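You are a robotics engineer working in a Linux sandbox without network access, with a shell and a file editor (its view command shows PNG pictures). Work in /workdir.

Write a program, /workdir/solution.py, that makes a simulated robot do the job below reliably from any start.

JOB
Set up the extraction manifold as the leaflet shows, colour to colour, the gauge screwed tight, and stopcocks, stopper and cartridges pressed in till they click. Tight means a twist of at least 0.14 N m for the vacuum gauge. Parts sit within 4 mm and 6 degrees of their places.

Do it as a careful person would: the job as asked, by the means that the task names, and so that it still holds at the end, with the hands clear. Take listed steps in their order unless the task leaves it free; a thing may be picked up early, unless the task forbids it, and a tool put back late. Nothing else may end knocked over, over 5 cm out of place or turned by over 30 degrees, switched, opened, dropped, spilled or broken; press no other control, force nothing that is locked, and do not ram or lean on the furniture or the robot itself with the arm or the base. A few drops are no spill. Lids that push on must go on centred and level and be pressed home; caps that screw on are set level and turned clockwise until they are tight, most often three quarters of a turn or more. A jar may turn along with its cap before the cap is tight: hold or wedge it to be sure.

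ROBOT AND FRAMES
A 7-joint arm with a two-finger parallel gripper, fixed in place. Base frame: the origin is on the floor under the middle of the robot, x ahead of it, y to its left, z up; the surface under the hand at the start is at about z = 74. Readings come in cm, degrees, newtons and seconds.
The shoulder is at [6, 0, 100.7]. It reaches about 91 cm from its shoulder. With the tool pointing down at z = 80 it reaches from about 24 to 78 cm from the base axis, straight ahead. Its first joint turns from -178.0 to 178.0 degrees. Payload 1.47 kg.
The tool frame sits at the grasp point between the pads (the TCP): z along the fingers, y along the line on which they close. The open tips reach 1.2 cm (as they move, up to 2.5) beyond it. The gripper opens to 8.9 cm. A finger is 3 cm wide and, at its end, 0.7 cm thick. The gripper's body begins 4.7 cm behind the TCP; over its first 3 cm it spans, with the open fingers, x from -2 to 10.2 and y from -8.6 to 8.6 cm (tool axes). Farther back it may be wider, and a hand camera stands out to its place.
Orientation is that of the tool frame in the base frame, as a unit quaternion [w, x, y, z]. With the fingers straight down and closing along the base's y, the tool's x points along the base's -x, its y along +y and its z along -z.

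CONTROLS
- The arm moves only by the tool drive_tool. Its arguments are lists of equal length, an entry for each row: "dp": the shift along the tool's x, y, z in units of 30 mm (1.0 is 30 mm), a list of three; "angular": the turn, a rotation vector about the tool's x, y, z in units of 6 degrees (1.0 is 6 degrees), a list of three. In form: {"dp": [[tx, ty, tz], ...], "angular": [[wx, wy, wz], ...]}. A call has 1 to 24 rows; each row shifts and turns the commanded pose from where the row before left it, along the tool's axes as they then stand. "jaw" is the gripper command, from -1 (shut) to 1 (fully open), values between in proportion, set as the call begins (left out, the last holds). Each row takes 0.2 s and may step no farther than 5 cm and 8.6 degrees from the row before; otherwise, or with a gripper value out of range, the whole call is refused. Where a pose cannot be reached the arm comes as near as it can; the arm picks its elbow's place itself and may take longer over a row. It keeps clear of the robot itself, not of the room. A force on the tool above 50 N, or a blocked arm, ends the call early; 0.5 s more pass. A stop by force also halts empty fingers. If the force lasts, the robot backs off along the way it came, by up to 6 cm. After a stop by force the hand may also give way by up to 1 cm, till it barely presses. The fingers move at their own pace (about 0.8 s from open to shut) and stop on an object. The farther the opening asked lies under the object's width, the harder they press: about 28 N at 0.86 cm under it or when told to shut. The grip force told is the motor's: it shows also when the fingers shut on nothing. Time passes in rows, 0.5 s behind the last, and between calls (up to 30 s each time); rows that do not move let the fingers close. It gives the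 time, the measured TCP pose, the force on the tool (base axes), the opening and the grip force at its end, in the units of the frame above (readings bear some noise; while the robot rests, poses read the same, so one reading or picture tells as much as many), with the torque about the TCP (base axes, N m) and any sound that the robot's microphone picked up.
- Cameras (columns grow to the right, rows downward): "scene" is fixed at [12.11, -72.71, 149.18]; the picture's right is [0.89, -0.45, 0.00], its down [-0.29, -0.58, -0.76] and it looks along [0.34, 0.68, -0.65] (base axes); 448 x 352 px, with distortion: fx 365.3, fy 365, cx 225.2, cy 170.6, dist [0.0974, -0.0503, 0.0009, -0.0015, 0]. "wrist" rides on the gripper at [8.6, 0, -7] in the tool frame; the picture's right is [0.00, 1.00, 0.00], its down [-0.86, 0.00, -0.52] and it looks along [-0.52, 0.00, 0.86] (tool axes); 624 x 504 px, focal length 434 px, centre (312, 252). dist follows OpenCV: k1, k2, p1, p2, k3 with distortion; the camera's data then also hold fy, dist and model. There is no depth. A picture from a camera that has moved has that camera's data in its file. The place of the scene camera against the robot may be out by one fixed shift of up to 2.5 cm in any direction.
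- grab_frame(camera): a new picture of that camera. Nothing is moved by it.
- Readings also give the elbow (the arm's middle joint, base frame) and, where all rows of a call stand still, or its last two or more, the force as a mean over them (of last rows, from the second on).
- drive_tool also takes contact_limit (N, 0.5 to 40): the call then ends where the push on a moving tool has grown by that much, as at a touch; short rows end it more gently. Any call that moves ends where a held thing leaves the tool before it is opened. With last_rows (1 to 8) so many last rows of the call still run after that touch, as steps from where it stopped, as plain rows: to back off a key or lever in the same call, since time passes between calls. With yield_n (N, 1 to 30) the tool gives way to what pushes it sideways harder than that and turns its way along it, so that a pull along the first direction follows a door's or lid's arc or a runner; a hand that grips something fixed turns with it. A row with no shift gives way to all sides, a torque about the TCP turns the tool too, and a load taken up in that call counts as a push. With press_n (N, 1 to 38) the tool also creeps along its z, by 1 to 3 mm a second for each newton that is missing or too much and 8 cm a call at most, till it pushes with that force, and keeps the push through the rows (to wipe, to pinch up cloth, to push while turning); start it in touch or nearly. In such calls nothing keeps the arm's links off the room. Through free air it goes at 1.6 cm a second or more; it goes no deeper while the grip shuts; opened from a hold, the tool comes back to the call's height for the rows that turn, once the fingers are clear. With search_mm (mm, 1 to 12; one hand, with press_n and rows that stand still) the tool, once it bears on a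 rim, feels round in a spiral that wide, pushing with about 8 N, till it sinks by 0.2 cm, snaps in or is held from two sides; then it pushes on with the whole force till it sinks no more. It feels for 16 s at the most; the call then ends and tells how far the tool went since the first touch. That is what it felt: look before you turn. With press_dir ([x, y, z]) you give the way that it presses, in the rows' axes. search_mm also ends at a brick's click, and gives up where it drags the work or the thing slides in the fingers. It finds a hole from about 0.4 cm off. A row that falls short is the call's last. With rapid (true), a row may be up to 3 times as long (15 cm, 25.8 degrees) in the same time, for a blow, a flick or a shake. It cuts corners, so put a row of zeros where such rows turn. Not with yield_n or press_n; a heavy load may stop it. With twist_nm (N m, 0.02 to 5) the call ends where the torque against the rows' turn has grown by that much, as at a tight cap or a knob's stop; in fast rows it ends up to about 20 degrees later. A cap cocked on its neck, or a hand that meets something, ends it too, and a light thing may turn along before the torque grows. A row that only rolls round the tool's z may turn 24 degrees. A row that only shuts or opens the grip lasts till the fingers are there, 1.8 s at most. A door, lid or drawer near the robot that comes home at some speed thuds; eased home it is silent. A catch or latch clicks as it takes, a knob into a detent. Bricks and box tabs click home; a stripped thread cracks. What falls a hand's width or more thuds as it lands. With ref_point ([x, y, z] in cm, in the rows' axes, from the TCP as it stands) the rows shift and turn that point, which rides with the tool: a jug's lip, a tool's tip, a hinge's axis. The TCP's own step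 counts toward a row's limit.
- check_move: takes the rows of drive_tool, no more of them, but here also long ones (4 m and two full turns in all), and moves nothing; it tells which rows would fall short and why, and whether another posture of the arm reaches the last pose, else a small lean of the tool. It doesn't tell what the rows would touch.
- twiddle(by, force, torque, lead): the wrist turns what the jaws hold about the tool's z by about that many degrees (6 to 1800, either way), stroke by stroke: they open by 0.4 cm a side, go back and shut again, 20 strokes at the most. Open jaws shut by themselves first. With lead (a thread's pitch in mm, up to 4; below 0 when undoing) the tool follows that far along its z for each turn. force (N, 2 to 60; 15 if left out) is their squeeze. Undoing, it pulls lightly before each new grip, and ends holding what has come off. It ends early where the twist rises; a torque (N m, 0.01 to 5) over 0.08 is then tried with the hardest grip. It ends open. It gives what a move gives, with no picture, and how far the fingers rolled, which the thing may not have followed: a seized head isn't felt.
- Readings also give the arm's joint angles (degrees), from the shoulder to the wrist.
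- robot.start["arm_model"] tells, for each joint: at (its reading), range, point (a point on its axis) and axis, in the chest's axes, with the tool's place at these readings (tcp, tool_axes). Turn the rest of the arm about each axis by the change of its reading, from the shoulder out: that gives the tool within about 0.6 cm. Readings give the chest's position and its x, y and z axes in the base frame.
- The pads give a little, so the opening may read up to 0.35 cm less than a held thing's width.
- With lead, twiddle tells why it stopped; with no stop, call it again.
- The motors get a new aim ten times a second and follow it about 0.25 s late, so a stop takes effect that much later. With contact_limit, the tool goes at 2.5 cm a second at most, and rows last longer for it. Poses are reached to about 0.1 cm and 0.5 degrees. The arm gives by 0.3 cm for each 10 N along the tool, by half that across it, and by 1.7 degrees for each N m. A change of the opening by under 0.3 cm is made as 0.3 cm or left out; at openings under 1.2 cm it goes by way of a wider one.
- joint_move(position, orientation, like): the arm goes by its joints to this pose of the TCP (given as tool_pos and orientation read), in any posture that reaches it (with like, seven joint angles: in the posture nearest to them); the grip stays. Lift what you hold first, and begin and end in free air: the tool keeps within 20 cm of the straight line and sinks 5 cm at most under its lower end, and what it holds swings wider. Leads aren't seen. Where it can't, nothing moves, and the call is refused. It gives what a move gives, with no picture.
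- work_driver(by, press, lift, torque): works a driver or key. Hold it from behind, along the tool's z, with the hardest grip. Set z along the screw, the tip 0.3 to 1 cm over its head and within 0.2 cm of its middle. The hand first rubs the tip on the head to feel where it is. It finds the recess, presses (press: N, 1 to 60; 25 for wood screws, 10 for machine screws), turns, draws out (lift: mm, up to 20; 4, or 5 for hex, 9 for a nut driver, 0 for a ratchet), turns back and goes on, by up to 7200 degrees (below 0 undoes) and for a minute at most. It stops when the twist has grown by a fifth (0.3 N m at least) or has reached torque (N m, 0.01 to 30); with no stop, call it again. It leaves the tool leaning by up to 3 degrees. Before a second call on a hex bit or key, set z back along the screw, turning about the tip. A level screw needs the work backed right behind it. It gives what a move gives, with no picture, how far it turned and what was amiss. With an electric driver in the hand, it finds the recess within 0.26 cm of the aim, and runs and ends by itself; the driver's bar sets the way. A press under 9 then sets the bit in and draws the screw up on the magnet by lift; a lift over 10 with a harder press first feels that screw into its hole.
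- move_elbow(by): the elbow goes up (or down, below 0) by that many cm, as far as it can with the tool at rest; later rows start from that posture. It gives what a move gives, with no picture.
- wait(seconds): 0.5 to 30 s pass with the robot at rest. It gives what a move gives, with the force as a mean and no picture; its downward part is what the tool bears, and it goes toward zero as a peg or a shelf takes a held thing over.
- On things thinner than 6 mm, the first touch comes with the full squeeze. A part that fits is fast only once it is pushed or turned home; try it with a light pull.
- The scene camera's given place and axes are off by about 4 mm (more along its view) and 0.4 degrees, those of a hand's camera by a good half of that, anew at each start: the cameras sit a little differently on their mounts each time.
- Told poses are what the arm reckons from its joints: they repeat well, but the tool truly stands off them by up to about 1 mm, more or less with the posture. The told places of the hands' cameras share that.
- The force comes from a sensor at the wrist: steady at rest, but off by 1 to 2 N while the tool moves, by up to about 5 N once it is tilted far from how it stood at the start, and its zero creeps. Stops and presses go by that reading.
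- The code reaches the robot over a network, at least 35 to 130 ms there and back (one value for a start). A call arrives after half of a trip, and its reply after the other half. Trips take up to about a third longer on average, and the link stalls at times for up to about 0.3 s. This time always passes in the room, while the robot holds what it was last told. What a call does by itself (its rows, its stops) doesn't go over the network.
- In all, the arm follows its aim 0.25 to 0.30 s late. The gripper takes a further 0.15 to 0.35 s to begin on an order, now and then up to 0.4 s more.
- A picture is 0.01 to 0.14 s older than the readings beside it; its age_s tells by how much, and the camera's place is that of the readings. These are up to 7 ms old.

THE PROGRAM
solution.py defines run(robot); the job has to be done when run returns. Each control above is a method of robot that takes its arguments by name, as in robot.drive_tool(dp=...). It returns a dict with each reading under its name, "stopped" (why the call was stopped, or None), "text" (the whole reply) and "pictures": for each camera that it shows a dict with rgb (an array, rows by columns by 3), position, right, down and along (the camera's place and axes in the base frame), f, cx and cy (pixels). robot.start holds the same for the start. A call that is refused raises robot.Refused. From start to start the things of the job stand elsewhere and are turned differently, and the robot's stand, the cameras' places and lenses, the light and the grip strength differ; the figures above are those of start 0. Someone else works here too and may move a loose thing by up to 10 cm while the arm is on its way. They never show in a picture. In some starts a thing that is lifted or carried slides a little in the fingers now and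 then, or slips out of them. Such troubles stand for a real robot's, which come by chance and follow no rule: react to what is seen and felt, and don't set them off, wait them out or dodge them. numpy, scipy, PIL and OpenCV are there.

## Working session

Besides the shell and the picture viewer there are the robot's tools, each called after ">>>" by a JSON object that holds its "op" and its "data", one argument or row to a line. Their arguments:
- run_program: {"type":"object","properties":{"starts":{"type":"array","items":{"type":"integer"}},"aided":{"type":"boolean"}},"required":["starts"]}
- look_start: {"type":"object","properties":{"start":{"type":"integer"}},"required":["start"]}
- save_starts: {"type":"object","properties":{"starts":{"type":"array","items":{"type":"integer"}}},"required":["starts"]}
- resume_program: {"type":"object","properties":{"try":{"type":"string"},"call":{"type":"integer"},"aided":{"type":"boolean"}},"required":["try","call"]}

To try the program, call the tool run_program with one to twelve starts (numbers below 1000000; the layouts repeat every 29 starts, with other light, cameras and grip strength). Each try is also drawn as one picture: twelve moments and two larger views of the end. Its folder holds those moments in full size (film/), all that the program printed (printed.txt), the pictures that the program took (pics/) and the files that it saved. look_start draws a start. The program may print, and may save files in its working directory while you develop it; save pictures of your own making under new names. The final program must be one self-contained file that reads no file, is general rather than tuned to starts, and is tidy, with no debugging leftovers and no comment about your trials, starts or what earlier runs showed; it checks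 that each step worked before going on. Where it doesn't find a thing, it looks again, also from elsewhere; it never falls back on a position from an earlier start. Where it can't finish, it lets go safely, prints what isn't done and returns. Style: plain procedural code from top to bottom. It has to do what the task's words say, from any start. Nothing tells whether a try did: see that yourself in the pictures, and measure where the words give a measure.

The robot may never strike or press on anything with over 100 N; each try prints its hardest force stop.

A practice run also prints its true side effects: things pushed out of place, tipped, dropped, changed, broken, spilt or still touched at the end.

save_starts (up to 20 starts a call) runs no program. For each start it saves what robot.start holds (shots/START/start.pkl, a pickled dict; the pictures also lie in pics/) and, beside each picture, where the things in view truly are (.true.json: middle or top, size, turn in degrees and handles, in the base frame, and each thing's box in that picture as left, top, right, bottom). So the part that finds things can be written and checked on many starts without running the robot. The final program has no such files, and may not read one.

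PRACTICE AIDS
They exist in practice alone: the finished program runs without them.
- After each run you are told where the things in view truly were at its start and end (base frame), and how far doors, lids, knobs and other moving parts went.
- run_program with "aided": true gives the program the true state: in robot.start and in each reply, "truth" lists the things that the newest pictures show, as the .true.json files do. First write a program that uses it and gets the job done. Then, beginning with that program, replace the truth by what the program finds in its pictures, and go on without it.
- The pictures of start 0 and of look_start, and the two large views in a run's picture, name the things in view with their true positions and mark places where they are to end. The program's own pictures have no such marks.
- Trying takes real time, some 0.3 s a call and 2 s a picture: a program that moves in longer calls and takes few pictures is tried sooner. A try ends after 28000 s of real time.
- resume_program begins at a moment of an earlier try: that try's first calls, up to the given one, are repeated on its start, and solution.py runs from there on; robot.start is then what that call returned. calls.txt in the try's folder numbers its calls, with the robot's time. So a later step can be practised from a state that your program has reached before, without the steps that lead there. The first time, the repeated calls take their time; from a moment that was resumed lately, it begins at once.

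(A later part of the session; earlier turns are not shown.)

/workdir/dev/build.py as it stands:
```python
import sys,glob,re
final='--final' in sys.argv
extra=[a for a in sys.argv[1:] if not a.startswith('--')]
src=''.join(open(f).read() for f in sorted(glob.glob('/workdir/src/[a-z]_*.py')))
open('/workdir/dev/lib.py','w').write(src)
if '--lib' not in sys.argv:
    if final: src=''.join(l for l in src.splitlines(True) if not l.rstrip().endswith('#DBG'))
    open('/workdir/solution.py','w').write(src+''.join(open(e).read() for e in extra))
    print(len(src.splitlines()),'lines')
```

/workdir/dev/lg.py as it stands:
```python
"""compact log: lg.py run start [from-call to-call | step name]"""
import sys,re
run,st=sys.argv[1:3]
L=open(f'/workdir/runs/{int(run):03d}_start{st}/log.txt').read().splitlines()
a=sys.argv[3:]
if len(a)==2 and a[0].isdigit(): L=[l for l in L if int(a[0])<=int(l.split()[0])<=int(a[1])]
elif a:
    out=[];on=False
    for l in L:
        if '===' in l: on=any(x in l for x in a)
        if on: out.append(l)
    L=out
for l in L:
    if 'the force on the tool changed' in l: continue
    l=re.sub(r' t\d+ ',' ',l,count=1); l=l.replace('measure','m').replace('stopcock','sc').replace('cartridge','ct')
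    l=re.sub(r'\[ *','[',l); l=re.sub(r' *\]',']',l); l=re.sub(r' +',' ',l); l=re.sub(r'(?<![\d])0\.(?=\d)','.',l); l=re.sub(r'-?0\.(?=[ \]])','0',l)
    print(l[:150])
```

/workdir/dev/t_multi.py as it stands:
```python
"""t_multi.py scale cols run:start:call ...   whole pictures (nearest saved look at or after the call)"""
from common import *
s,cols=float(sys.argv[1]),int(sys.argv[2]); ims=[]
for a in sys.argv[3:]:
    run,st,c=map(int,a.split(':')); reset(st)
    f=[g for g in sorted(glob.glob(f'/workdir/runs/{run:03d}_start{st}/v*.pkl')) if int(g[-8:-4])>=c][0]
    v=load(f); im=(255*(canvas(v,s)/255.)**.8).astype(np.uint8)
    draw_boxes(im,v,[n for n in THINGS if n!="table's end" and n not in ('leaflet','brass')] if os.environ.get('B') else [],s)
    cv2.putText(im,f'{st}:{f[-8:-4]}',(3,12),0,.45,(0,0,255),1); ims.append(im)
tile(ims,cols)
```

```bash
cd /workdir/dev; python lg.py 032 128 | grep -v deviates | cut -c1-170 | head -120
```

```text
369 === stopper
376 m stopper .82 d[-.17 -.23 -.01] r[-4. 0 5.] at [80.2 14.33 74.59]
376 m stopper .80 d[-.09 -.44 -.01] r[-5.8 0 7.3] at [80.2 14.33 74.59]
376 plan stopper -> None cost 16.1 ease 1 berth .15 hold 2.6 w1.2 pitch -20 head -0 seat [61.7 2. 74.6] 2
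380 m stopper .57 d[0 -.04 -.01] r[.5 0 .6] at [80.22 14.36 74.59]
385 gap 1.23 for 1.2
395 m stopper .65 d[.15 .08 -.01] r[-.2 0 -.1] at [61.8 2.04 74.59]
399 m stopper .81 d[.25 .11 -.01] r[.7 0 -.8] at [61.83 2.1 74.59]
399 m stopper .84 d[.03 .05 -.01] r[.4 0 -.4] at [61.83 2.09 74.59]
399 plan stopper -> lid cost 3.3 ease 1 berth .15 hold 2.4 w1.2 pitch 60 head 0 seat [8.5 0 6.9] 165
403 m stopper .81 d[-.02 -.02 -.01] r[-.1 0 .1] at [61.8 2.07 74.59]
405 touch -.00
408 gap 1.2 for 1.2
411 m stopper .78 d[.03 .02 -.06] r[1.6 -.6 0] at [61.86 2.02 77.55]
429 m stopper .48 d[.17 -.09 0] r[.4 0 -1.6] at [54.72 4.94 74.6]
429 m stopper .02 d[.46 .17 0] r[0 0 3.] at [62.46 5.17 74.6]
429 plan stopper -> None cost 16.1 ease 1 berth .15 hold 3.9 w2.7 pitch 0 head -90 seat [54.1 3.7 74.6] 96
433 m stopper .26 d[.1 .18 0] r[1.8 0 9.8] at [54.62 4.76 74.6]
437 m stopper .39 d[.14 -.34 0] r[.7 -.1 4.1] at [43.17 2.23 74.6]
437 m stopper .22 d[.09 .19 0] r[-.4 -.1 -10.6] at [54.63 4.75 74.6]
437 searching stopper
443 m stopper .31 d[-.23 -.52 0] r[2.8 -.3 16.2] at [70.55 18.69 78.1]
443 m stopper .30 d[.51 .05 0] r[-2.3 0 11.6] at [68.71 19.09 78.1]
443 m stopper .33 d[.27 -.04 0] r[-1.9 0 -9.4] at [67.39 20.92 78.1]
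443 m stopper .29 d[-.17 -.15 0] r[2.1 -.3 15.9] at [64.56 24.62 78.1]
443 m ct stand .99 d[.4 .33 .07] r[0 0 -.1] at [64.43 23.92 74.07]
446 m stopper .25 d[.28 .13 0] r[-.6 0 5.] at [69.07 19.57 78.18]
446 m stopper .29 d[-.07 -.25 0] r[.4 0 3.] at [69.64 17.77 78.18]
446 m stopper .32 d[.31 -.17 0] r[0 0 -.1] at [67.43 21.14 78.17]
446 m stopper .24 d[.45 .07 0] r[0 0 -.6] at [63.72 23.01 78.17]
446 m ct stand .98 d[-.02 .01 .07] r[0 0 0] at [64.41 23.93 74.07]
449 m stopper .27 d[1.55 -.2 0] r[0 .7 -174.7] at [68.96 19.54 78.18]
449 m stopper .27 d[-.2 .33 0] r[1.8 .2 -9.5] at [68.76 20.28 78.17]
449 m stopper .26 d[-.31 -.07 0] r[-.8 .1 7.4] at [66.24 22.65 78.18]
449 m stopper .22 d[-.07 -.14 0] r[-.5 -.1 -18.1] at [62.62 26.6 78.17]
449 m ct stand .99 d[-.03 -.03 .04] r[.1 .1 0] at [64.39 23.91 74.04]
449 stray [54. 4.9 75.4]
452 m stopper .35 d[.02 -.18 0] r[1.3 .2 -4.4] at [43.63 1.22 74.6]
452 m stopper .24 d[-.53 .02 0] r[-.9 -.1 -13.1] at [53.51 4.96 74.6]
454 topple [54. 4.9 75.4] cost -2.8
463 m stopper .83 d[-.19 .3 -.01] r[-2.4 0 -6.1] at [54.5 8.63 74.59]
463 m stopper .19 d[.43 -.13 0] r[.1 0 3.3] at [48.09 12.82 74.6]
463 m stopper .20 d[.02 -.14 0] r[-.6 -.1 -13.6] at [53.98 8.65 74.6]
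464 TROUBLE stopper: the stopper was not where it had been
469 m tank .84 d[.03 -.03 0] r[0 0 .4] at [35. 45.58 74.]
469 m tank .84 d[-.05 .01 0] r[0 0 .2] at [35.02 45.61 74.]
473 m stopper .85 d[-.18 .28 -.01] r[4.7 0 -5.6] at [54.53 8.6 74.59]
473 m stopper .84 d[.02 .03 -.01] r[.4 0 -.4] at [54.53 8.6 74.59]
473 plan stopper -> lid cost 6.6 ease 1 berth .15 hold 5.0 w1.2 pitch 54 head 0 seat [8.5 0 6.9] 150
479 m stopper .72 d[-.03 -.01 -.01] r[0 0 -.1] at [54.52 8.64 74.59]
481 touch .02
483 gap 1.2 for 1.2
491 m lid .53 d[.29 -.04 -.03] r[-.1 -.1 -.3] at [35.29 45.54 83.97]
496 m stopper .47 d[.01 .05 -.05] r[-.8 -.2 0] at [41.23 39.45 93.17]
496 m lid .53 d[.02 0 -.02] r[-.1 -.2 .1] at [35.31 45.54 83.98]
499 hop (0, 0) h.08 off [-.11 -.05]
500 press 12 F[-.3, -.4, 11.0] at [41.17 39.48 90.97]
501 press 18 F[-.7, -.8, 17.9] at [41.19 39.51 90.99]
502 drive_tool: None heard snap F[-1.3, -1.8, 23.6] at [43.34, 40.31, 91.47]
502 press 24 F[-1.3, -1.8, 23.6] at [41.21 39.48 90.79]
503 press 2 F[-.8, -.1, 1.0] at [41.19 39.47 90.79]
507 m stopper .71 d[0 .02 -.03] r[0 0 0] at [41.27 39.53 90.85]
507 seated stopper [.02 -.01 -.06] [.2 -.1 0]
507 === red sc
513 m red sc .83 d[.26 -.11 0] r[-164.4 -3.5 0] at [41.22 21.56 74.6]
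513 m red sc .82 d[.33 -.29 0] r[-164.4 -6.1 -.4] at [41.22 21.56 74.6]
513 plan red sc -> None cost 14.8 ease 1 berth .15 hold .9 w2.0 pitch 0 head 0 seat [54.2 3.1 74.6] 96
518 m red sc .72 d[-.01 .03 0] r[1.1 0 -.1] at [41.19 21.58 74.6]
521 gap 2.0 for 2.05
530 m red sc .75 d[.02 .18 .01] r[.7 0 -.4] at [54.01 3.11 74.61]
534 m red sc .85 d[.2 -.27 -.01] r[-1.661e+02 -4.400e+00 -1.000e-01] at [54.01 3.11 74.59]
534 m red sc .85 d[-.01 .01 -.01] r[-2.9 0 .4] at [54.01 3.1 74.59]
534 plan red sc -> sc stand cost 7.6 ease 1 berth .15 hold 2.3 w1.2 pitch 60 head 0 seat [-8. 0 4.6] -105
539 m red sc .76 d[.02 .04 -.01] r[-.6 0 -.1] at [53.97 3.12 74.59]
541 touch -.00
545 gap 1.16 for 1.2
548 m red sc .68 d[.01 .02 -.06] r[-.4 .6 0] at [53.98 3.17 77.57]
564 m red sc .25 d[-.04 -.07 0] r[-120.6 -2.7 2.4] at [51.16 5.44 74.6]
564 m red sc .02 d[-.11 -.06 0] r[69.1 -2.1 -3.] at [61.89 4.94 74.6]
564 m red sc .02 d[-.11 -.06 0] r[69.1 -2.1 -3.] at [61.89 4.94 74.6]
564 m sc stand 1.00 d[.06 .04 -.01] r[0 0 0] at [56.33 15.85 73.99]
564 m yellow ct 1.00 d[-.23 .38 .01] r[1. 0 .2] at [67.69 6.76 75.06]
564 searching red sc
567 stray [53.7 5.1 75.9]
570 m red sc .17 d[-.52 -.29 0] r[111.8 12.7 8.3] at [53.2 4.85 74.6]
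570 m red sc .17 d[-.52 -.29 0] r[111.8 12.7 8.3] at [53.2 4.85 74.6]
572 topple [53.7 5.1 75.9] cost -2.3
581 m red sc .93 d[-.16 .09 -.01] r[155.7 -3.5 -.5] at [56.75 1.53 74.59]
581 m red sc .04 d[3.03 .01 0] r[.2 148.3 101.8] at [61.28 2.58 74.6]
581 m sc stand 1.00 d[.02 -.07 .03] r[0 0 0] at [56.35 15.78 74.03]
581 m blue sc .77 d[-.03 -.22 0] r[-172.5 -3.7 .3] at [56.96 -4.71 74.6]
581 plan red sc -> None cost 14.1 ease 1 berth .15 hold .9 w2.1 pitch 0 head 180 seat [54.2 3.1 74.6] 96
585 m red sc .78 d[.02 0 -.01] r[1.7 0 -.1] at [56.73 1.55 74.59]
588 gap 2.04 for 2.0500000000000003
597 m red sc .72 d[.02 -.28 -.02] r[33.3 0 .1] at [54.47 3.16 74.58]
597 plan red sc -> sc stand cost 8.8 ease 1 berth .15 hold 3.2 w1.2 pitch 54 head 0 seat [-8. 0 4.6] -105
603 m red sc .79 d[-.01 .03 -.02] r[4.1 0 .2] at [54.44 3.15 74.58]
605 touch .02
607 gap 1.16 for 1.2
615 m red sc .55 d[.04 .02 -.02] r[1.1 -.9 -.2] at [50.69 21.48 80.86]
615 m sc stand .90 d[-.09 0 -.03] r[0 0 .3] at [56.26 15.78 73.97]
617 hop (0, 0) h.04 off [-.01 .08]
621 m red sc .73 d[-.05 .09 -.02] r[0 0 -1.7] at [50.57 21.53 78.53]
621 seated red sc [0 -.1 -.02] [0 0 -1.7]
621 plan red sc -> lid cost .2 ease 1 berth .15 hold .0 w1.2 pitch 0 head 180 seat [-8.5 0 8.] -90
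625 m red sc .89 d[.07 -.08 .04] r[.1 -.1 -3.7] at [50.64 21.44 78.59]
628 gap 1.23 for 1.2
634 m lid .86 d[-.1 -.05 -.04] r[-.2 -.1 -.2] at [35.21 45.49 83.96]
640 handle gain -146 at 0
640 m red sc .61 d[.05 -.01 -.04] r[.3 -.2 -1.] at [29.22 51.51 94.2]
640 m lid .72 d[-.03 -.01 -.01] r[-.1 0 0] at [35.18 45.48 83.99]
642 hop (0, 0) h.07 off [.01 .01]
643 press 12 F[-.4, -1.4, 10.2] at [29.26 51.65 92.06]
644 drive_tool: None heard snap F[-.5, -1.9, 17.6] at [29.26, 51.59, 93.76]
644 press 18 F[-.5, -1.9, 17.6] at [29.24 51.6 91.94]
645 press 2 F[.3, 1.9, 2.7] at [29.15 51.48 91.93]
649 m red sc .68 d[-.07 -.07 0] r[0 -.1 .6] at [29.15 51.49 91.99]
649 seated red sc [.1 0 0] [0 .2 .6]
649 === red ct
654 m red ct .99 d[-.2 .36 .01] r[-2.3 0 -1.] at [35.02 34.37 75.06]
```

```bash
cd /workdir/dev; python lg.py 032 128 | grep -v deviates | cut -c1-170 | sed -n 120,175p; cd /workdir; python dev/build.py dev/stress.py
```

```text
654 m red ct .99 d[-.2 .36 .01] r[-2.3 0 -1.] at [35.02 34.37 75.06]
654 m red ct .99 d[-.04 .54 0] r[-5.1 0 -2.5] at [35.02 34.37 75.05]
654 plan red ct -> None cost 16.6 ease 1 berth .15 hold 3.6 w1.6 pitch -35 head -0 seat [35.7 26.5 75.1] 137
659 m red ct .93 d[.05 -.03 .01] r[.3 -.1 0] at [35. 34.32 75.06]
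664 gap 1.56 for 1.56
676 m red ct .76 d[-.08 -.02 -.04] r[-2.9 -.1 -.4] at [35.78 26.44 75.01]
681 m red ct 1.00 d[-.14 -.47 .01] r[10.9 0 3.2] at [35.77 26.47 75.06]
681 m red ct 1.00 d[.02 -.02 .02] r[1.6 0 .3] at [35.78 26.47 75.07]
681 plan red ct -> red sc cost 2.2 ease 1 berth .15 hold 1.7 w1.6 pitch 60 head 0 seat [0 0 6.6] -30
687 m red ct .94 d[-.04 .06 .01] r[-.6 0 -.1] at [35.76 26.4 75.06]
689 touch -.01
693 gap 1.44 for 1.56
696 m red ct .90 d[-.01 .01 -.02] r[-.2 .5 0] at [35.74 26.38 78.]
698 refused a move was refused: it found no way there; nothing moved
714 m red ct .06 d[.03 .71 0] r[.4 0 -12.9] at [44.03 26.71 75.05]
714 m red ct .06 d[.03 .71 0] r[.4 0 -12.9] at [44.03 26.71 75.05]
714 m sc stand 1.00 d[-.03 -.03 0] r[0 0 -.4] at [56.23 15.74 74.]
714 searching red ct
720 m ct stand .94 d[.27 .31 .07] r[0 0 .1] at [64.42 23.94 74.07]
720 m ct stand .75 d[.01 .3 .06] r[-.1 -.1 -1.3] at [61.9 26.5 74.06]
720 m ct stand .57 d[-.2 .36 .04] r[0 0 -.1] at [59.37 29.07 74.04]
720 m ct stand .94 d[.03 .04 .07] r[0 0 0] at [64.42 23.94 74.07]
724 m ct stand 1.00 d[-.02 -.01 .08] r[.3 0 0] at [64.4 23.93 74.08]
757 m red ct .97 d[.12 .37 .01] r[-2.1 0 -1.] at [32.42 33.81 75.06]
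757 m red ct .97 d[-.03 .54 0] r[-3.7 0 -2.2] at [32.42 33.81 75.05]
757 plan red ct -> None cost 16.3 ease 1 berth .15 hold 3.4 w1.6 pitch -35 head -0 seat [35.7 26.5 75.1] 137
762 m red ct .92 d[.08 -.01 -.01] r[.1 -.1 0] at [32.43 33.73 75.04]
766 gap 1.44 for 1.56
778 m red ct .81 d[-.01 -.07 -.03] r[2. 0 .4] at [35.76 26.52 75.02]
778 plan red ct -> red sc cost 3.9 ease 1 berth .15 hold 3.3 w1.6 pitch 52 head 0 seat [0 0 6.6] -15
785 m red ct .99 d[-.03 .04 0] r[.1 0 0] at [35.76 26.48 75.05]
787 touch -.01
791 gap 1.44 for 1.56
792 way none high N
801 m red ct .62 d[-.03 0 -.02] r[-.1 .2 0] at [29.08 51.48 100.83]
801 m lid .46 d[.03 -.02 -.06] r[.1 -.1 .2] at [35.21 45.45 83.94]
801 m red sc .64 d[.09 .05 -.01] r[0 -.1 -1.9] at [29.24 51.47 91.93]
805 hop (0, 0) h.76 off [.01 -.02]
806 press 7 F[-2.2, .7, 6.5] at [29.16 51.48 99.16]
807 press 7 F[-2.0, .4, 6.6] at [29.16 51.48 99.15]
808 search h.39 off [-.02 -.11]
809 press 7 F[.9, -1.0, 6.7] at [29.1 51.39 98.94]
810 press 12 F[.5, -1.2, 11.0] at [29.08 51.38 98.91]
811 drive_tool: None heard snap F[.0, -1.9, 19.0] at [28.23, 53.03, 96.72]
811 press 18 F[.0, -1.9, 19.0] at [29.06 51.4 98.55]
812 press 2 F[1.5, -.9, 2.5] at [29.07 51.42 98.57]
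816 m red ct .65 d[-.18 -.03 .06] r[.2 0 .1] at [29.05 51.44 98.59]
816 seated red ct [.18 -.06 .06] [-.2 .1 .1]
2080 lines
```

>>> {"op": "run_program", "data": {
  "starts": [116,117,118,119,120,121,122,123]
}}

```text
start 116: the program ran to its end; ended at 2425 s after 1414 calls; force stops 0; side effects: none; picture: runs/033_start116/film.png
truly, at the start (base frame, cm): collection rack middle [51.0, 44.6, 79.6], turned -91.0 degrees; manifold lid middle [71.1, 50.6, 77.3], turned -31.0 degrees; red collection tube middle [39.2, 45.8, 79.5], turned -95.0 degrees; yellow collection tube middle [40.1, 55.9, 79.5], turned -95.0 degrees; green collection tube middle [38.9, 42.4, 79.5], turned -95.0 degrees; blue collection tube middle [39.8, 52.5, 79.5], turned -95.0 degrees; purple collection tube middle [39.5, 49.2, 79.5], turned -95.0 degrees; red stopcock middle [82.5, -18.0, 74.7], turned 9.0 degrees; red extraction cartridge middle [39.9, -37.4, 74.9], turned 130.0 degrees; yellow stopcock middle [36.8, -9.0, 74.5], turned -139.0 degrees; yellow extraction cartridge middle [71.7, 12.3, 74.9], turned -1.0 degrees; green stopcock middle [42.4, -6.8, 74.5], turned -6.0 degrees; green extraction cartridge middle [42.2, 7.0, 74.9], turned -167.0 degrees; blue stopcock middle [65.6, -2.2, 74.5], turned -133.0 degrees; blue extraction cartridge middle [47.9, 15.3, 74.9], turned 104.0 degrees; purple stopcock middle [73.5, -2.4, 74.5], turned -120.0 degrees
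truly, at the end (base frame, cm): collection rack middle [56.9, 17.6, 80.4], turned -90.0 degrees; manifold lid middle [57.0, 17.4, 87.3], turned -90.0 degrees; red stopcock middle [56.8, 25.9, 90.1], turned -90.0 degrees; red extraction cartridge middle [57.0, 25.9, 95.0], turned 84.0 degrees; yellow stopcock middle [56.8, 22.9, 90.1], turned -91.0 degrees; yellow extraction cartridge middle [57.0, 23.0, 95.0], turned -70.0 degrees; green stopcock middle [56.8, 19.9, 90.1], turned -90.0 degrees; green extraction cartridge middle [57.0, 19.9, 94.9], turned 165.0 degrees; blue stopcock middle [56.8, 14.9, 90.1], turned -90.0 degrees; blue extraction cartridge middle [57.0, 15.0, 95.0], turned -25.0 degrees; purple stopcock middle [56.9, 11.9, 90.1], turned -89.0 degrees; purple extraction cartridge middle [57.0, 12.0, 94.9], turned -75.0 degrees; blanking stopper middle [57.1, 8.9, 89.6], turned -35.0 degrees; vacuum gauge middle [57.0, 0.3, 83.3], turned 79.0 degrees; vacuum tank middle [57.0, 14.2, 80.4], turned -90.0 degrees; gauge stand middle [40.5, -15.0, 74.9], turned -90.0 degrees
The manifold is set up.
drops: 7

start 117: the program ran to its end; ended at 3565 s after 2264 calls; force stops 0; side effects: spe blank on the floor; picture: runs/033_start117/film.png
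truly, at the start (base frame, cm): collection rack middle [40.6, 31.4, 79.6], turned -93.0 degrees; manifold lid middle [55.9, 32.6, 77.3], turned -107.0 degrees; red collection tube middle [31.7, 27.2, 79.5], turned -88.0 degrees; yellow collection tube middle [31.4, 37.4, 79.5], turned -88.0 degrees; green collection tube middle [31.8, 23.8, 79.5], turned -88.0 degrees; blue collection tube middle [31.5, 34.0, 79.5], turned -88.0 degrees; purple collection tube middle [31.6, 30.6, 79.5], turned -88.0 degrees; red stopcock middle [59.2, 4.2, 74.7], turned -143.0 degrees; red extraction cartridge middle [62.4, -24.3, 74.9], turned 90.0 degrees; yellow stopcock middle [39.6, -3.9, 74.5], turned 2.0 degrees; yellow extraction cartridge middle [71.9, -30.3, 74.9], turned -123.0 degrees; green stopcock middle [33.1, -45.7, 74.5], turned 45.0 degrees; green extraction cartridge middle [23.0, -37.9, 74.8], turned -73.0 degrees; blue stopcock middle [55.5, -8.0, 74.5], turned 15.0 degrees; blue extraction cartridge middle [60.5, -15.9, 74.9], turned -34.0 degrees; purple stopcock middle [26.9, -6.0, 74.5], turned 79.0 degrees
truly, at the end (base frame, cm): collection rack middle [47.2, 2.6, 80.4], turned -90.0 degrees; manifold lid middle [47.0, 2.5, 87.3], turned -91.0 degrees; red stopcock middle [46.8, 11.0, 90.1], turned -90.0 degrees; red extraction cartridge middle [47.0, 11.0, 94.9], turned 15.0 degrees; yellow stopcock middle [46.8, 8.0, 90.1], turned -90.0 degrees; yellow extraction cartridge middle [47.0, 8.0, 94.9], turned -65.0 degrees; green stopcock middle [46.8, 5.0, 90.1], turned -91.0 degrees; green extraction cartridge middle [47.0, 5.0, 94.9], turned -65.0 degrees; blue stopcock middle [46.7, -0.1, 90.1], turned -87.0 degrees; blue extraction cartridge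 middle [46.9, 0.0, 94.9], turned -19.0 degrees; purple stopcock middle [46.7, -3.0, 90.1], turned -89.0 degrees; purple extraction cartridge middle [46.9, -2.9, 94.9], turned -61.0 degrees; vacuum gauge middle [46.9, -14.7, 83.3], turned -19.0 degrees; vacuum tank middle [47.0, -0.8, 80.4], turned -90.0 degrees; leaflet middle [79.1, 0.1, 87.3], turned -82.0 degrees; collection tube stand middle [31.6, 30.6, 76.0], turned -88.0 degrees
GAVE UP stopper the stopper could not be put in its place
Not done: stopper
drops: 12

start 118: the program ran to its end; ended at 3320 s after 1929 calls; force stops 0; side effects: none; picture: runs/033_start118/film.png
truly, at the start (base frame, cm): collection rack middle [2.6, 72.6, 79.6], turned -22.0 degrees; manifold lid middle [25.5, 72.2, 77.3], turned -44.0 degrees; red collection tube middle [-2.8, 59.8, 79.5], turned -45.0 degrees; yellow collection tube middle [-9.9, 67.1, 79.5], turned -45.0 degrees; green collection tube middle [-0.4, 57.4, 79.5], turned -45.0 degrees; blue collection tube middle [-7.6, 64.6, 79.5], turned -45.0 degrees; purple collection tube middle [-5.2, 62.2, 79.5], turned -45.0 degrees; red stopcock middle [19.4, 40.0, 74.7], turned -124.0 degrees; red extraction cartridge middle [38.5, 59.5, 74.9], turned 52.0 degrees; yellow stopcock middle [46.1, 52.2, 74.5], turned 97.0 degrees; yellow extraction cartridge middle [43.4, 12.3, 74.9], turned -11.0 degrees; green stopcock middle [36.8, 29.4, 74.5], turned 43.0 degrees; green extraction cartridge middle [67.1, 26.7, 74.9], turned 121.0 degrees; blue stopcock middle [54.7, 16.1, 74.7], turned -83.0 degrees; blue extraction cartridge middle [62.1, 40.5, 74.9], turned -2.0 degrees; purple stopcock middle [14.5, 53.8, 74.5], turned 85.0 degrees
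truly, at the end (base frame, cm): collection rack middle [24.4, 56.3, 80.4], turned -45.0 degrees; manifold lid middle [24.6, 56.3, 87.3], turned -45.0 degrees; red collection tube middle [18.3, 62.4, 80.3], turned -45.0 degrees; red stopcock middle [18.4, 62.1, 90.1], turned -45.0 degrees; red extraction cartridge middle [18.5, 62.2, 94.9], turned -22.0 degrees; yellow stopcock middle [20.5, 60.0, 90.1], turned -44.0 degrees; yellow extraction cartridge middle [20.6, 60.2, 94.9], turned -65.0 degrees; green stopcock middle [22.7, 57.9, 90.1], turned -44.0 degrees; green extraction cartridge middle [22.8, 58.0, 94.9], turned -63.0 degrees; blue stopcock middle [23.5, 48.3, 74.5], turned -102.0 degrees; blue extraction cartridge middle [62.1, 40.5, 74.9], turned -2.0 degrees; purple stopcock middle [28.4, 52.3, 90.1], turned -47.0 degrees; purple extraction cartridge middle [28.3, 52.3, 95.0], turned 161.0 degrees; blanking stopper middle [27.4, 45.6, 74.6], turned -136.0 degrees; vacuum gauge middle [36.7, 44.2, 83.3], turned 113.0 degrees; vacuum tank middle [26.8, 54.0, 80.4], turned -45.0 degrees
GAVE UP stopper the stopper could not be put in its place
GAVE UP blue stopcock the blue stopcock could not be put in its place
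Not done: stopper, blue stopcock, blue cartridge
drops: 12

start 119: the program ran to its end; ended at 3035 s after 1781 calls; force stops 0; side effects: none; picture: runs/033_start119/film.png
truly, at the start (base frame, cm): collection rack middle [45.0, 39.4, 79.6], turned -92.0 degrees; manifold lid middle [60.3, 39.6, 77.3], turned -86.0 degrees; red collection tube middle [36.0, 32.9, 79.5], turned -85.0 degrees; yellow collection tube middle [35.2, 43.1, 79.5], turned -85.0 degrees; green collection tube middle [36.3, 29.5, 79.5], turned -85.0 degrees; blue collection tube middle [35.5, 39.7, 79.5], turned -85.0 degrees; purple collection tube middle [35.8, 36.3, 79.5], turned -85.0 degrees; red stopcock middle [64.9, 2.2, 74.7], turned 158.0 degrees; red extraction cartridge middle [70.1, -19.9, 74.9], turned -39.0 degrees; yellow stopcock middle [46.4, -13.7, 74.5], turned 76.0 degrees; yellow extraction cartridge middle [32.7, -40.5, 74.9], turned -47.0 degrees; green stopcock middle [41.7, -23.9, 74.5], turned -16.0 degrees; green extraction cartridge middle [37.4, -16.6, 74.9], turned -128.0 degrees; blue stopcock middle [35.7, 5.8, 74.5], turned -160.0 degrees; blue extraction cartridge middle [62.6, -5.7, 74.9], turned 11.0 degrees; purple stopcock middle [61.4, -14.0, 74.5], turned -13.0 degrees
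truly, at the end (base frame, cm): collection rack middle [52.2, 7.6, 80.4], turned -90.0 degrees; manifold lid middle [51.9, 7.4, 87.3], turned -90.0 degrees; red stopcock middle [51.7, 15.9, 90.1], turned -90.0 degrees; red extraction cartridge middle [51.9, 15.9, 94.9], turned 36.0 degrees; yellow stopcock middle [51.7, 12.9, 90.1], turned -89.0 degrees; yellow extraction cartridge middle [51.9, 13.0, 94.9], turned -78.0 degrees; green stopcock middle [43.3, 9.5, 75.9], turned -140.0 degrees; green extraction cartridge middle [37.4, -16.6, 74.9], turned -128.0 degrees; blue stopcock middle [51.7, 4.9, 90.1], turned -90.0 degrees; blue extraction cartridge middle [46.4, 14.0, 74.9], turned -6.0 degrees; purple stopcock middle [51.8, 1.9, 90.1], turned -88.0 degrees; purple extraction cartridge middle [51.8, 1.9, 94.9], turned -26.0 degrees; blanking stopper middle [52.0, -1.1, 89.6], turned 33.0 degrees; vacuum gauge middle [52.0, -9.7, 83.3], turned -19.0 degrees; vacuum tank middle [52.0, 4.2, 80.4], turned -90.0 degrees; leaflet middle [80.4, 7.3, 87.3], turned -89.0 degrees
GAVE UP green stopcock the green stopcock could not be put in its place
GAVE UP blue cartridge the blue cartridge could not be put in its place
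Not done: green stopcock, green cartridge, blue cartridge
drops: 11

start 120: the program ran to its end; ended at 3020 s after 1730 calls; force stops 0; side effects: none; picture: runs/033_start120/film.png
truly, at the start (base frame, cm): collection rack middle [48.6, 59.0, 79.6], turned -101.0 degrees; manifold lid middle [69.5, 47.3, 77.3], turned -22.0 degrees; red collection tube middle [33.1, 39.5, 79.5], turned -83.0 degrees; yellow collection tube middle [31.9, 49.7, 79.5], turned -83.0 degrees; green collection tube middle [33.5, 36.1, 79.5], turned -83.0 degrees; blue collection tube middle [32.3, 46.3, 79.5], turned -83.0 degrees; purple collection tube middle [32.7, 42.9, 79.5], turned -83.0 degrees; red stopcock middle [41.2, -33.0, 74.7], turned 159.0 degrees; red extraction cartridge middle [68.9, -13.4, 74.9], turned -89.0 degrees; yellow stopcock middle [74.5, -20.2, 74.5], turned 150.0 degrees; yellow extraction cartridge middle [52.1, -11.0, 75.5], turned 54.0 degrees; green stopcock middle [68.0, 15.3, 74.5], turned 10.0 degrees; green extraction cartridge middle [36.1, -9.2, 74.9], turned 37.0 degrees; blue stopcock middle [47.0, -40.7, 74.5], turned 168.0 degrees; blue extraction cartridge middle [34.1, -30.8, 74.9], turned -20.0 degrees; purple stopcock middle [62.5, -43.0, 74.5], turned 63.0 degrees
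truly, at the end (base frame, cm): collection rack middle [51.9, 12.6, 80.4], turned -89.0 degrees; manifold lid middle [51.8, 12.4, 87.3], turned -90.0 degrees; red collection tube middle [51.8, 21.2, 80.3], turned -89.0 degrees; red stopcock middle [51.5, 20.9, 90.1], turned -90.0 degrees; red extraction cartridge middle [51.7, 20.9, 94.9], turned 66.0 degrees; yellow stopcock middle [51.5, 17.9, 90.1], turned -91.0 degrees; yellow extraction cartridge middle [51.7, 17.9, 94.9], turned -73.0 degrees; green stopcock middle [51.6, 14.9, 90.1], turned -89.0 degrees; green extraction cartridge middle [51.8, 14.9, 94.9], turned -68.0 degrees; blue stopcock middle [51.6, 9.9, 90.1], turned -93.0 degrees; blue extraction cartridge middle [51.8, 9.9, 94.9], turned -131.0 degrees; purple stopcock middle [51.6, 6.9, 90.1], turned -89.0 degrees; purple extraction cartridge middle [51.8, 7.0, 94.9], turned -121.0 degrees; blanking stopper middle [51.9, 3.9, 89.6], turned 87.0 degrees; vacuum gauge middle [52.0, -4.7, 83.3], turned -56.0 degrees; vacuum tank middle [51.8, 9.2, 80.4], turned -89.0 degrees
The manifold is set up.
drops: 16

start 121: the program ran to its end; ended at 2963 s after 1675 calls; force stops 0; side effects: none; picture: runs/033_start121/film.png
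truly, at the start (base frame, cm): collection rack middle [54.6, 55.8, 79.6], turned -89.0 degrees; manifold lid middle [75.0, 52.3, 77.3], turned 169.0 degrees; red collection tube middle [35.2, 35.8, 79.5], turned -80.0 degrees; yellow collection tube middle [33.4, 45.8, 79.5], turned -80.0 degrees; green collection tube middle [35.8, 32.4, 79.5], turned -80.0 degrees; blue collection tube middle [34.0, 42.5, 79.5], turned -80.0 degrees; purple collection tube middle [34.6, 39.1, 79.5], turned -80.0 degrees; red stopcock middle [40.1, 6.3, 74.7], turned -44.0 degrees; red extraction cartridge middle [65.6, -7.7, 74.9], turned 6.0 degrees; yellow stopcock middle [33.3, -21.4, 74.5], turned -33.0 degrees; yellow extraction cartridge middle [44.8, -27.3, 75.4], turned -63.0 degrees; green stopcock middle [67.8, 19.5, 74.5], turned -41.0 degrees; green extraction cartridge middle [65.3, -16.6, 74.9], turned -108.0 degrees; blue stopcock middle [42.2, -0.4, 74.5], turned -109.0 degrees; blue extraction cartridge middle [60.7, 3.4, 74.9], turned 10.0 degrees; purple stopcock middle [38.5, -20.0, 74.5], turned -50.0 degrees
truly, at the end (base frame, cm): collection rack middle [52.1, 22.7, 80.4], turned -90.0 degrees; manifold lid middle [52.0, 22.4, 87.3], turned -90.0 degrees; red collection tube middle [52.1, 31.2, 80.3], turned -89.0 degrees; red stopcock middle [51.8, 30.9, 90.1], turned -89.0 degrees; red extraction cartridge middle [52.0, 30.9, 94.9], turned 43.0 degrees; yellow stopcock middle [51.8, 27.9, 90.1], turned -89.0 degrees; yellow extraction cartridge middle [52.0, 28.0, 94.9], turned -96.0 degrees; green stopcock middle [51.8, 24.9, 90.1], turned -89.0 degrees; green extraction cartridge middle [52.0, 24.9, 95.0], turned -90.0 degrees; blue stopcock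 middle [51.8, 19.9, 90.1], turned -90.0 degrees; blue extraction cartridge middle [52.1, 19.9, 95.0], turned 42.0 degrees; purple stopcock middle [51.8, 16.9, 90.1], turned -89.0 degrees; purple extraction cartridge middle [52.0, 17.0, 94.9], turned -61.0 degrees; vacuum gauge middle [52.0, 5.3, 83.3], turned -62.0 degrees; vacuum tank middle [52.0, 19.3, 80.4], turned -90.0 degrees; collection tube stand middle [34.6, 39.1, 76.0], turned -80.0 degrees
The manifold is set up.
drops: 11

start 122: the program ran to its end; ended at 2890 s after 1755 calls; force stops 0; side effects: spe cock green on the floor; picture: runs/033_start122/film.png
truly, at the start (base frame, cm): collection rack middle [6.1, 67.3, 79.6], turned -31.0 degrees; manifold lid middle [15.9, 81.9, 77.3], turned 126.0 degrees; red collection tube middle [0.5, 55.3, 79.5], turned -49.0 degrees; yellow collection tube middle [-6.2, 63.0, 79.5], turned -49.0 degrees; green collection tube middle [2.7, 52.7, 79.5], turned -49.0 degrees; blue collection tube middle [-4.0, 60.4, 79.5], turned -49.0 degrees; purple collection tube middle [-1.7, 57.9, 79.5], turned -49.0 degrees; red stopcock middle [82.9, 30.9, 74.7], turned -23.0 degrees; red extraction cartridge middle [69.2, 15.3, 74.9], turned 100.0 degrees; yellow stopcock middle [35.2, 28.0, 74.5], turned -24.0 degrees; yellow extraction cartridge middle [60.8, 18.6, 74.9], turned 115.0 degrees; green stopcock middle [21.1, 30.9, 74.5], turned 48.0 degrees; green extraction cartridge middle [52.5, 42.6, 74.9], turned 71.0 degrees; blue stopcock middle [43.1, 29.8, 74.7], turned -159.0 degrees; blue extraction cartridge middle [26.2, 38.9, 74.9], turned 73.0 degrees; purple stopcock middle [60.5, 39.3, 74.5], turned 161.0 degrees
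truly, at the end (base frame, cm): collection rack middle [31.5, 49.3, 80.4], turned -45.0 degrees; manifold lid middle [31.6, 49.1, 87.3], turned -45.0 degrees; red stopcock middle [25.4, 54.9, 90.1], turned -44.0 degrees; red extraction cartridge middle [25.6, 55.1, 94.9], turned 149.0 degrees; yellow stopcock middle [27.5, 52.8, 90.1], turned -45.0 degrees; yellow extraction cartridge middle [27.7, 53.0, 94.9], turned -32.0 degrees; green extraction cartridge middle [52.5, 42.6, 74.9], turned 71.0 degrees; blue stopcock middle [33.2, 47.2, 90.1], turned -44.0 degrees; blue extraction cartridge middle [33.3, 47.3, 95.0], turned 59.0 degrees; purple stopcock middle [35.3, 45.1, 90.1], turned -44.0 degrees; purple extraction cartridge middle [35.5, 45.2, 94.9], turned -15.0 degrees; blanking stopper middle [37.6, 43.1, 89.6], turned 45.0 degrees; vacuum gauge middle [43.6, 36.9, 83.3], turned -45.0 degrees; vacuum tank middle [33.8, 46.8, 80.4], turned -45.0 degrees; gauge stand middle [42.9, 14.4, 74.9], turned -45.0 degrees; stopcock stand middle [51.6, 19.4, 74.8], turned -45.0 degrees
GAVE UP green stopcock the green stopcock could not be put in its place
Not done: green stopcock, green cartridge
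drops: 14

start 123: the program ran to its end; ended at 2847 s after 1695 calls; force stops 0; side effects: none; picture: runs/033_start123/film.png
truly, at the start (base frame, cm): collection rack middle [40.6, 21.9, 79.6], turned -86.0 degrees; manifold lid middle [65.9, 49.7, 77.3], turned -76.0 degrees; red collection tube middle [42.8, 44.1, 79.5], turned -64.0 degrees; yellow collection tube middle [38.4, 53.3, 79.5], turned -64.0 degrees; green collection tube middle [44.3, 41.0, 79.5], turned -64.0 degrees; blue collection tube middle [39.8, 50.2, 79.5], turned -64.0 degrees; purple collection tube middle [41.3, 47.1, 79.5], turned -64.0 degrees; red stopcock middle [66.5, 18.6, 74.7], turned -67.0 degrees; red extraction cartridge middle [74.3, -16.9, 74.9], turned 177.0 degrees; yellow stopcock middle [52.0, -20.3, 74.7], turned -131.0 degrees; yellow extraction cartridge middle [39.7, -7.0, 74.9], turned -15.0 degrees; green stopcock middle [72.3, -24.9, 74.5], turned -15.0 degrees; green extraction cartridge middle [64.8, -8.6, 74.9], turned -35.0 degrees; blue stopcock middle [43.8, -39.6, 74.5], turned -74.0 degrees; blue extraction cartridge middle [34.4, -2.4, 74.9], turned -179.0 degrees; purple stopcock middle [31.2, 6.2, 74.5], turned -105.0 degrees
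truly, at the end (base frame, cm): collection rack middle [52.1, 12.6, 80.4], turned -90.0 degrees; manifold lid middle [52.0, 12.4, 87.3], turned -90.0 degrees; red stopcock middle [51.8, 20.9, 90.1], turned -90.0 degrees; red extraction cartridge middle [52.0, 20.9, 94.9], turned 48.0 degrees; yellow stopcock middle [51.8, 17.9, 90.1], turned -90.0 degrees; yellow extraction cartridge middle [52.0, 17.9, 94.9], turned -34.0 degrees; green stopcock middle [51.8, 14.9, 90.1], turned -93.0 degrees; green extraction cartridge middle [52.0, 14.9, 94.9], turned -53.0 degrees; blue stopcock middle [51.7, 9.9, 90.1], turned -89.0 degrees; blue extraction cartridge middle [52.0, 9.9, 94.9], turned -48.0 degrees; purple stopcock middle [51.7, 6.9, 90.1], turned -89.0 degrees; purple extraction cartridge middle [51.9, 6.9, 94.9], turned -65.0 degrees; blanking stopper middle [51.9, 3.9, 89.6], turned -3.0 degrees; vacuum gauge middle [52.0, -4.7, 83.3], turned -170.0 degrees; vacuum tank middle [52.0, 9.2, 80.4], turned -90.0 degrees; leaflet middle [85.5, 10.2, 87.3], turned -88.0 degrees
The manifold is set up.
drops: 6
```

```bash
cd /workdir/dev; for s in 118 119; do python lg.py 033 $s | grep "TROUBLE\|GAVE\|FORCED\|topple\|stray\|searching" | cut -c1-150 | awk '{k=$0; sub(/^[0-9]+ /,"",k); if (k!=p) print; p=k}'; echo; done
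```

```text
423 FORCED DROP stopper
426 TROUBLE stopper: the stopper slipped out of the fingers
448 TROUBLE stopper: the stopper was not where it had been
474 TROUBLE stopper: the fingers did not get a true hold on the stopper
492 TROUBLE stopper: the hand met something on its way in
654 GAVE UP stopper the stopper could not be put in its place
763 FORCED DROP yellow sc
766 TROUBLE yellow sc: the yellow sc slipped out of the fingers
837 FORCED DROP yellow sc
840 TROUBLE yellow sc: the yellow sc slipped out of the fingers
889 TROUBLE yellow sc: the hand met something on its way out
906 searching yellow sc
1089 FORCED DROP blue sc
1154 TROUBLE blue sc: the blue sc slipped out of the fingers
1185 FORCED DROP blue sc
1188 TROUBLE blue sc: the blue sc slipped out of the fingers
1204 searching blue sc
1271 FORCED DROP blue sc
1274 TROUBLE blue sc: the blue sc slipped out of the fingers
1284 searching stopper
1296 TROUBLE blue sc: the hand met something on its way in
1446 GAVE UP blue sc the blue sc could not be put in its place
1513 FORCED DROP purple sc
1516 TROUBLE purple sc: the purple sc slipped out of the fingers
1541 FORCED DROP purple sc
1544 TROUBLE purple sc: the purple sc slipped out of the fingers
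1721 FORCED DROP green ct
1724 TROUBLE green ct: the green ct slipped out of the fingers
1746 FORCED DROP green ct
1749 TROUBLE green ct: the green ct slipped out of the fingers
1832 FORCED DROP purple ct
1835 TROUBLE purple ct: the purple ct slipped out of the fingers

386 FORCED DROP stopper
389 TROUBLE stopper: the stopper slipped out of the fingers
411 FORCED DROP stopper
414 TROUBLE stopper: the stopper slipped out of the fingers
422 searching stopper
574 FORCED DROP stopper
577 TROUBLE stopper: the stopper slipped out of the fingers
608 TROUBLE stopper: the stopper was not where it had been
788 FORCED DROP yellow sc
791 TROUBLE yellow sc: the yellow sc slipped out of the fingers
818 FORCED DROP yellow sc
821 TROUBLE yellow sc: the yellow sc slipped out of the fingers
902 FORCED DROP green sc
905 TROUBLE green sc: the green sc slipped out of the fingers
926 FORCED DROP green sc
929 TROUBLE green sc: the green sc slipped out of the fingers
936 TROUBLE green sc: there is no way to take the green sc
982 stray [43.2 10.2 75.9]
985 TROUBLE green sc: there is no way to take the green sc
1037 stray [43.2 10.2 75.9]
1040 TROUBLE green sc: there is no way to take the green sc
1052 GAVE UP green sc the green sc could not be put in its place
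1066 TROUBLE blue sc: the blue sc was not where it had been
1245 FORCED DROP red ct
1248 TROUBLE red ct: the red ct slipped out of the fingers
1425 FORCED DROP blue ct
1428 TROUBLE blue ct: the blue ct slipped out of the fingers
1435 searching blue ct
1485 FORCED DROP blue ct
1488 TROUBLE blue ct: the blue ct slipped out of the fingers
1502 searching blue ct
1523 FORCED DROP blue ct
1526 TROUBLE blue ct: the blue ct slipped out of the fingers
1535 searching blue ct
1583 TROUBLE blue ct: there is no way to take the blue ct
1707 GAVE UP blue ct the blue ct could not be put in its place
```

```bash
cd /workdir/dev; python lg.py 033 118 423 520 | grep -v "deviates\|m lid" | cut -c1-170; echo; python lg.py 033 118 1274 1320 | grep -v "deviates\|m lid" | cut -c1-170; echo; python lg.py 033 119 929 945 | grep -v "deviates\|m lid" | cut -c1-170;  python lg.py 033 119 1570 1590 | grep -v "deviates\|m lid" | cut -c1-170
```

```text
423 FORCED DROP stopper
426 TROUBLE stopper: the stopper slipped out of the fingers
435 m stopper .71 d[.55 -.2 -.01] r[-6.1 0 7.] at [26. 44.39 74.59]
435 m stopper .00 d[1.9 -.01 0] r[0 0 -179.8] at [29.42 42.05 74.6]
435 plan stopper -> None cost 24.7 ease 1 berth .15 hold 9.6 w2.7 pitch 55 head -90 seat [17.7 45.7 74.6] 76
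448 m stopper .87 d[1.91 -.03 0] r[0 0 -180] at [24.81 45.89 74.6]
448 TROUBLE stopper: the stopper was not where it had been
460 m stopper .85 d[.16 .24 -.01] r[-.4 0 -3.] at [24.85 45.89 74.59]
460 m stopper .85 d[.02 .04 -.01] r[-.1 0 -.3] at [24.85 45.9 74.59]
460 plan stopper -> None cost 24.9 ease 1 berth .15 hold 9.5 w2.7 pitch 55 head 90 seat [31.8 37.4 74.6] 25
468 m stopper .87 d[0 -.02 0] r[-.1 0 .2] at [24.84 45.88 74.6]
473 drive_tool: stopped in row 1: the held thing left the tool; the commande heard None F[1.2, .9, -2.6] at [24.48, 43.89, 76.78]
473 gap .0 for 2.7
474 TROUBLE stopper: the fingers did not get a true hold on the stopper
486 m stopper .83 d[.21 .12 -.01] r[-.1 0 -.1] at [26.45 46.57 74.59]
486 m stopper .00 d[-.11 -.19 0] r[.1 0 14.6] at [24.62 45.85 74.6]
486 plan stopper -> None cost 26.1 ease 0 berth -.25 hold 11.3 w2.7 pitch 55 head 90 seat [25.8 38.7 74.6] -29
492 TROUBLE stopper: the hand met something on its way in

1274 TROUBLE blue sc: the blue sc slipped out of the fingers
1281 m blue sc .27 d[3.67 .05 0] r[11.5 83.4 148.7] at [22.48 51.02 74.6]
1281 m blue sc .07 d[.63 .21 0] r[68.4 -5.6 -7.8] at [26.71 47.98 88.58]
1281 m blue sc .53 d[-.23 .11 0] r[0 0 -80.9] at [22.86 48.58 77.8]
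1284 m stopper .33 d[2.3 -.2 0] r[0 -.3 174.1] at [23.04 49.42 74.6]
1284 m stopper .38 d[-.01 .02 0] r[-.1 0 -2.7] at [26.48 46.61 74.6]
1284 searching stopper
1291 m stopper .83 d[.08 -.12 -.01] r[.2 0 -.8] at [26.47 46.56 74.59]
1291 m stopper .25 d[0 .64 0] r[.1 0 -21.3] at [23.16 50.21 74.6]
1291 m stopper .30 d[-.01 -.78 0] r[1.2 -.1 26.] at [21.66 48.84 74.6]
1291 m blue sc .23 d[.04 -.02 0] r[0 0 5.5] at [22.9 48.56 77.8]
1291 m blue sc .84 d[.16 -.17 -.01] r[-164.8 -7.2 0] at [21.65 48.84 74.59]
1291 plan stopper -> None cost 30.8 ease 0 berth -.25 hold 10.9 w2.7 pitch 55 head 90 seat [19.7 41.5 74.6] -20
1296 TROUBLE blue sc: the hand met something on its way in

929 TROUBLE green sc: the green sc slipped out of the fingers
936 m green sc .02 d[2.9 .26 0] r[11.5 -139.7 -103.9] at [44.69 8.3 88.58]
936 m green sc .73 d[-.04 .01 0] r[0 0 39.3] at [43.22 10.28 77.8]
936 TROUBLE green sc: there is no way to take the green sc
942 m green sc .62 d[-.01 -.03 0] r[0 0 -.3] at [43.21 10.25 77.8]
942 TROUBLE green sc: there is no way to take the green sc
1583 m blue ct .93 d[.26 -.47 -.02] r[5.8 0 5.] at [46.26 10.28 75.03]
1583 m blue ct .92 d[.17 -.43 -.02] r[1.2 0 .8] at [46.26 10.27 75.03]
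1583 m green sc .38 d[-.02 -.1 -.02] r[0 0 -84.2] at [43.18 10.13 77.78]
1583 m green sc .39 d[-.26 -.24 0] r[91.2 3.4 3.] at [43.17 10.61 74.6]
1583 TROUBLE blue ct: there is no way to take the blue ct
```

```bash
cd /workdir/dev; python t_multi.py 0.75 3 33:118:468 33:118:486 33:118:1291 33:119:936 33:119:1583 33:119:1707; python lg.py 033 118 492 660 | cut -c1-150 | head -30; python lg.py 033 119 1583 1710 | grep -v "m lid"| cut -c1-150 | head -20; sed -n 486,500p /workdir/runs/033_start118/calls.txt; grep -n "^49[0-9] " /workdir/runs/033_start118/log.txt
```

```text
492 TROUBLE stopper: the hand met something on its way in
499 m lid .99 d[-.23 -.47 -.05] r[0 0 0] at [24.39 56.2 83.95]
499 m lid .99 d[-.01 -.01 -.05] r[0 0 0] at [24.38 56.2 83.95]
533 m stopper .70 d[.23 .18 0] r[-.8 .1 1.4] at [26.41 46.54 74.6]
533 m stopper .60 d[-.47 -.31 0] r[-1.2 0 12.3] at [19.01 41.15 74.6]
533 m stopper .73 d[.16 .24 0] r[2.9 0 -7.5] at [26.41 46.55 74.6]
533 plan stopper -> None cost 26.0 ease 0 berth -.25 hold 11.2 w2.7 pitch 55 head 90 seat [25.8 38.7 74.6] -29
536 deviates [78. -7. 1. 151. 28. -11. -8.] [80 -7. 1. 150 39. -11. -18.]
537 deviates [89. -1. 8. 152. 76. -42. -34.] [97. -1. -1. 152. 76. -42. -34.]
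539 TROUBLE stopper: the hand met something on its way in
546 m lid .98 d[-.37 -.46 -.05] r[0 0 0] at [24.38 56.21 83.95]
546 m lid .98 d[0 0 -.05] r[0 0 0] at [24.38 56.2 83.95]
550 m stopper .61 d[.14 .29 0] r[1.4 .2 -3.1] at [26.4 46.57 74.6]
550 m stopper .62 d[-.03 0 0] r[.2 0 -.5] at [26.4 46.57 74.6]
550 plan stopper -> None cost 26.1 ease 0 berth -.25 hold 11.3 w2.7 pitch 55 head 90 seat [25.8 38.7 74.6] -29
553 deviates [77. -7. 1. 151. 23. -11. -5.] [82. -7. -1. 150 38. -11. -17.]
554 deviates [87. 0 10 152. 77. -42. -35.] [98. 0 -1. 152. 77. -43. -35.]
556 TROUBLE stopper: the hand met something on its way in
563 m lid .98 d[-.3 -.48 -.03] r[0 0 0] at [24.39 56.23 83.97]
563 m lid .97 d[0 .02 -.03] r[0 0 0] at [24.39 56.23 83.97]
567 m stopper .64 d[.2 .25 -.01] r[.7 0 -1.4] at [26.42 46.56 74.59]
567 m stopper .44 d[-.41 -.31 0] r[-2.1 0 12.3] at [19.06 41.12 74.6]
567 m stopper .64 d[.02 .01 -.01] r[-.3 0 .6] at [26.41 46.55 74.59]
567 plan stopper -> None cost 26.0 ease 0 berth -.25 hold 11.2 w2.7 pitch 55 head 90 seat [25.8 38.7 74.6] -29
570 deviates [75. -7. 4. 151. 26. -11. -6.] [81. -7. 0 150 38. -11. -17.]
571 deviates [84. -1. 12. 152. 76. -42. -34.] [97. -1. -1. 152. 76. -42. -34.]
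573 TROUBLE stopper: the hand met something on its way in
575 deviates [85. -10 -1. 152. 5. -12. 25.] [81. -10 1. 153. -5. -12. 34.]
580 m lid .98 d[-.01 -.03 -.03] r[0 0 0] at [24.38 56.2 83.97]
614 m stopper .76 d[.24 .22 0] r[.9 .1 -1.5] at [26.41 46.58 74.6]
1583 m blue ct .93 d[.26 -.47 -.02] r[5.8 0 5.] at [46.26 10.28 75.03]
1583 m blue ct .92 d[.17 -.43 -.02] r[1.2 0 .8] at [46.26 10.27 75.03]
1583 m green sc .38 d[-.02 -.1 -.02] r[0 0 -84.2] at [43.18 10.13 77.78]
1583 m green sc .39 d[-.26 -.24 0] r[91.2 3.4 3.] at [43.17 10.61 74.6]
1583 TROUBLE blue ct: there is no way to take the blue ct
1629 m blue ct 1.00 d[.22 -.44 0] r[1.9 0 1.] at [46.21 10.3 75.05]
1629 m blue ct 1.00 d[.03 .05 0] r[-.2 0 -.1] at [46.21 10.3 75.05]
1629 m green sc .57 d[-.06 -.4 0] r[0 .1 -91.6] at [43.14 9.84 77.8]
1629 TROUBLE blue ct: there is no way to take the blue ct
1637 m blue ct .99 d[.2 -.45 -.01] r[.9 0 1.6] at [46.2 10.3 75.04]
1637 m blue ct .99 d[0 .01 -.01] r[0 0 .1] at [46.2 10.3 75.04]
1637 m green sc .55 d[-.07 -.4 0] r[0 .1 -89.6] at [43.13 9.84 77.8]
1637 TROUBLE blue ct: there is no way to take the blue ct
1645 m blue ct 1.00 d[.23 -.51 -.01] r[2.4 0 3.9] at [46.21 10.3 75.04]
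1645 m blue ct 1.00 d[0 -.01 0] r[-.1 0 -.1] at [46.21 10.3 75.05]
1645 m green sc .57 d[-.06 -.42 -.01] r[0 .1 -89.4] at [43.14 9.82 77.79]
1645 TROUBLE blue ct: there is no way to take the blue ct
1691 m blue ct .98 d[.22 -.46 -.01] r[1.2 0 1.6] at [46.2 10.28 75.04]
1691 m blue ct .99 d[-.01 0 -.01] r[0 0 0] at [46.21 10.28 75.04]
1691 m green sc .53 d[-.05 -.42 0] r[0 .1 -85.7] at [43.15 9.82 77.8]
486 807.4 s grab_frame
487 822.2 s drive_tool
488 823.9 s joint_move
489 825.3 s joint_move
490 826.7 s joint_move
491 828.0 s joint_move
492 831.0 s drive_tool
493 833.8 s drive_tool
494 836.0 s joint_move
495 837.9 s joint_move
496 840.2 s joint_move
497 841.8 s drive_tool
498 842.9 s wait
499 843.0 s grab_frame
500 844.5 s joint_move
164:492 t831 drive_tool: stopped in row 5: the force on the tool changed by as much a heard None F[0.0, -1.2, -0.9] at [25.7, 44.1, 82.49]
165:492 t831 TROUBLE stopper: the hand met something on its way in
166:499 t843 measure lid 0.99 d[-0.23 -0.47 -0.05] r[-0. -0.  0.] at [24.39 56.2  83.95]
167:499 t843 measure lid 0.99 d[-0.01 -0.01 -0.05] r[-0. -0.  0.] at [24.38 56.2  83.95]
```

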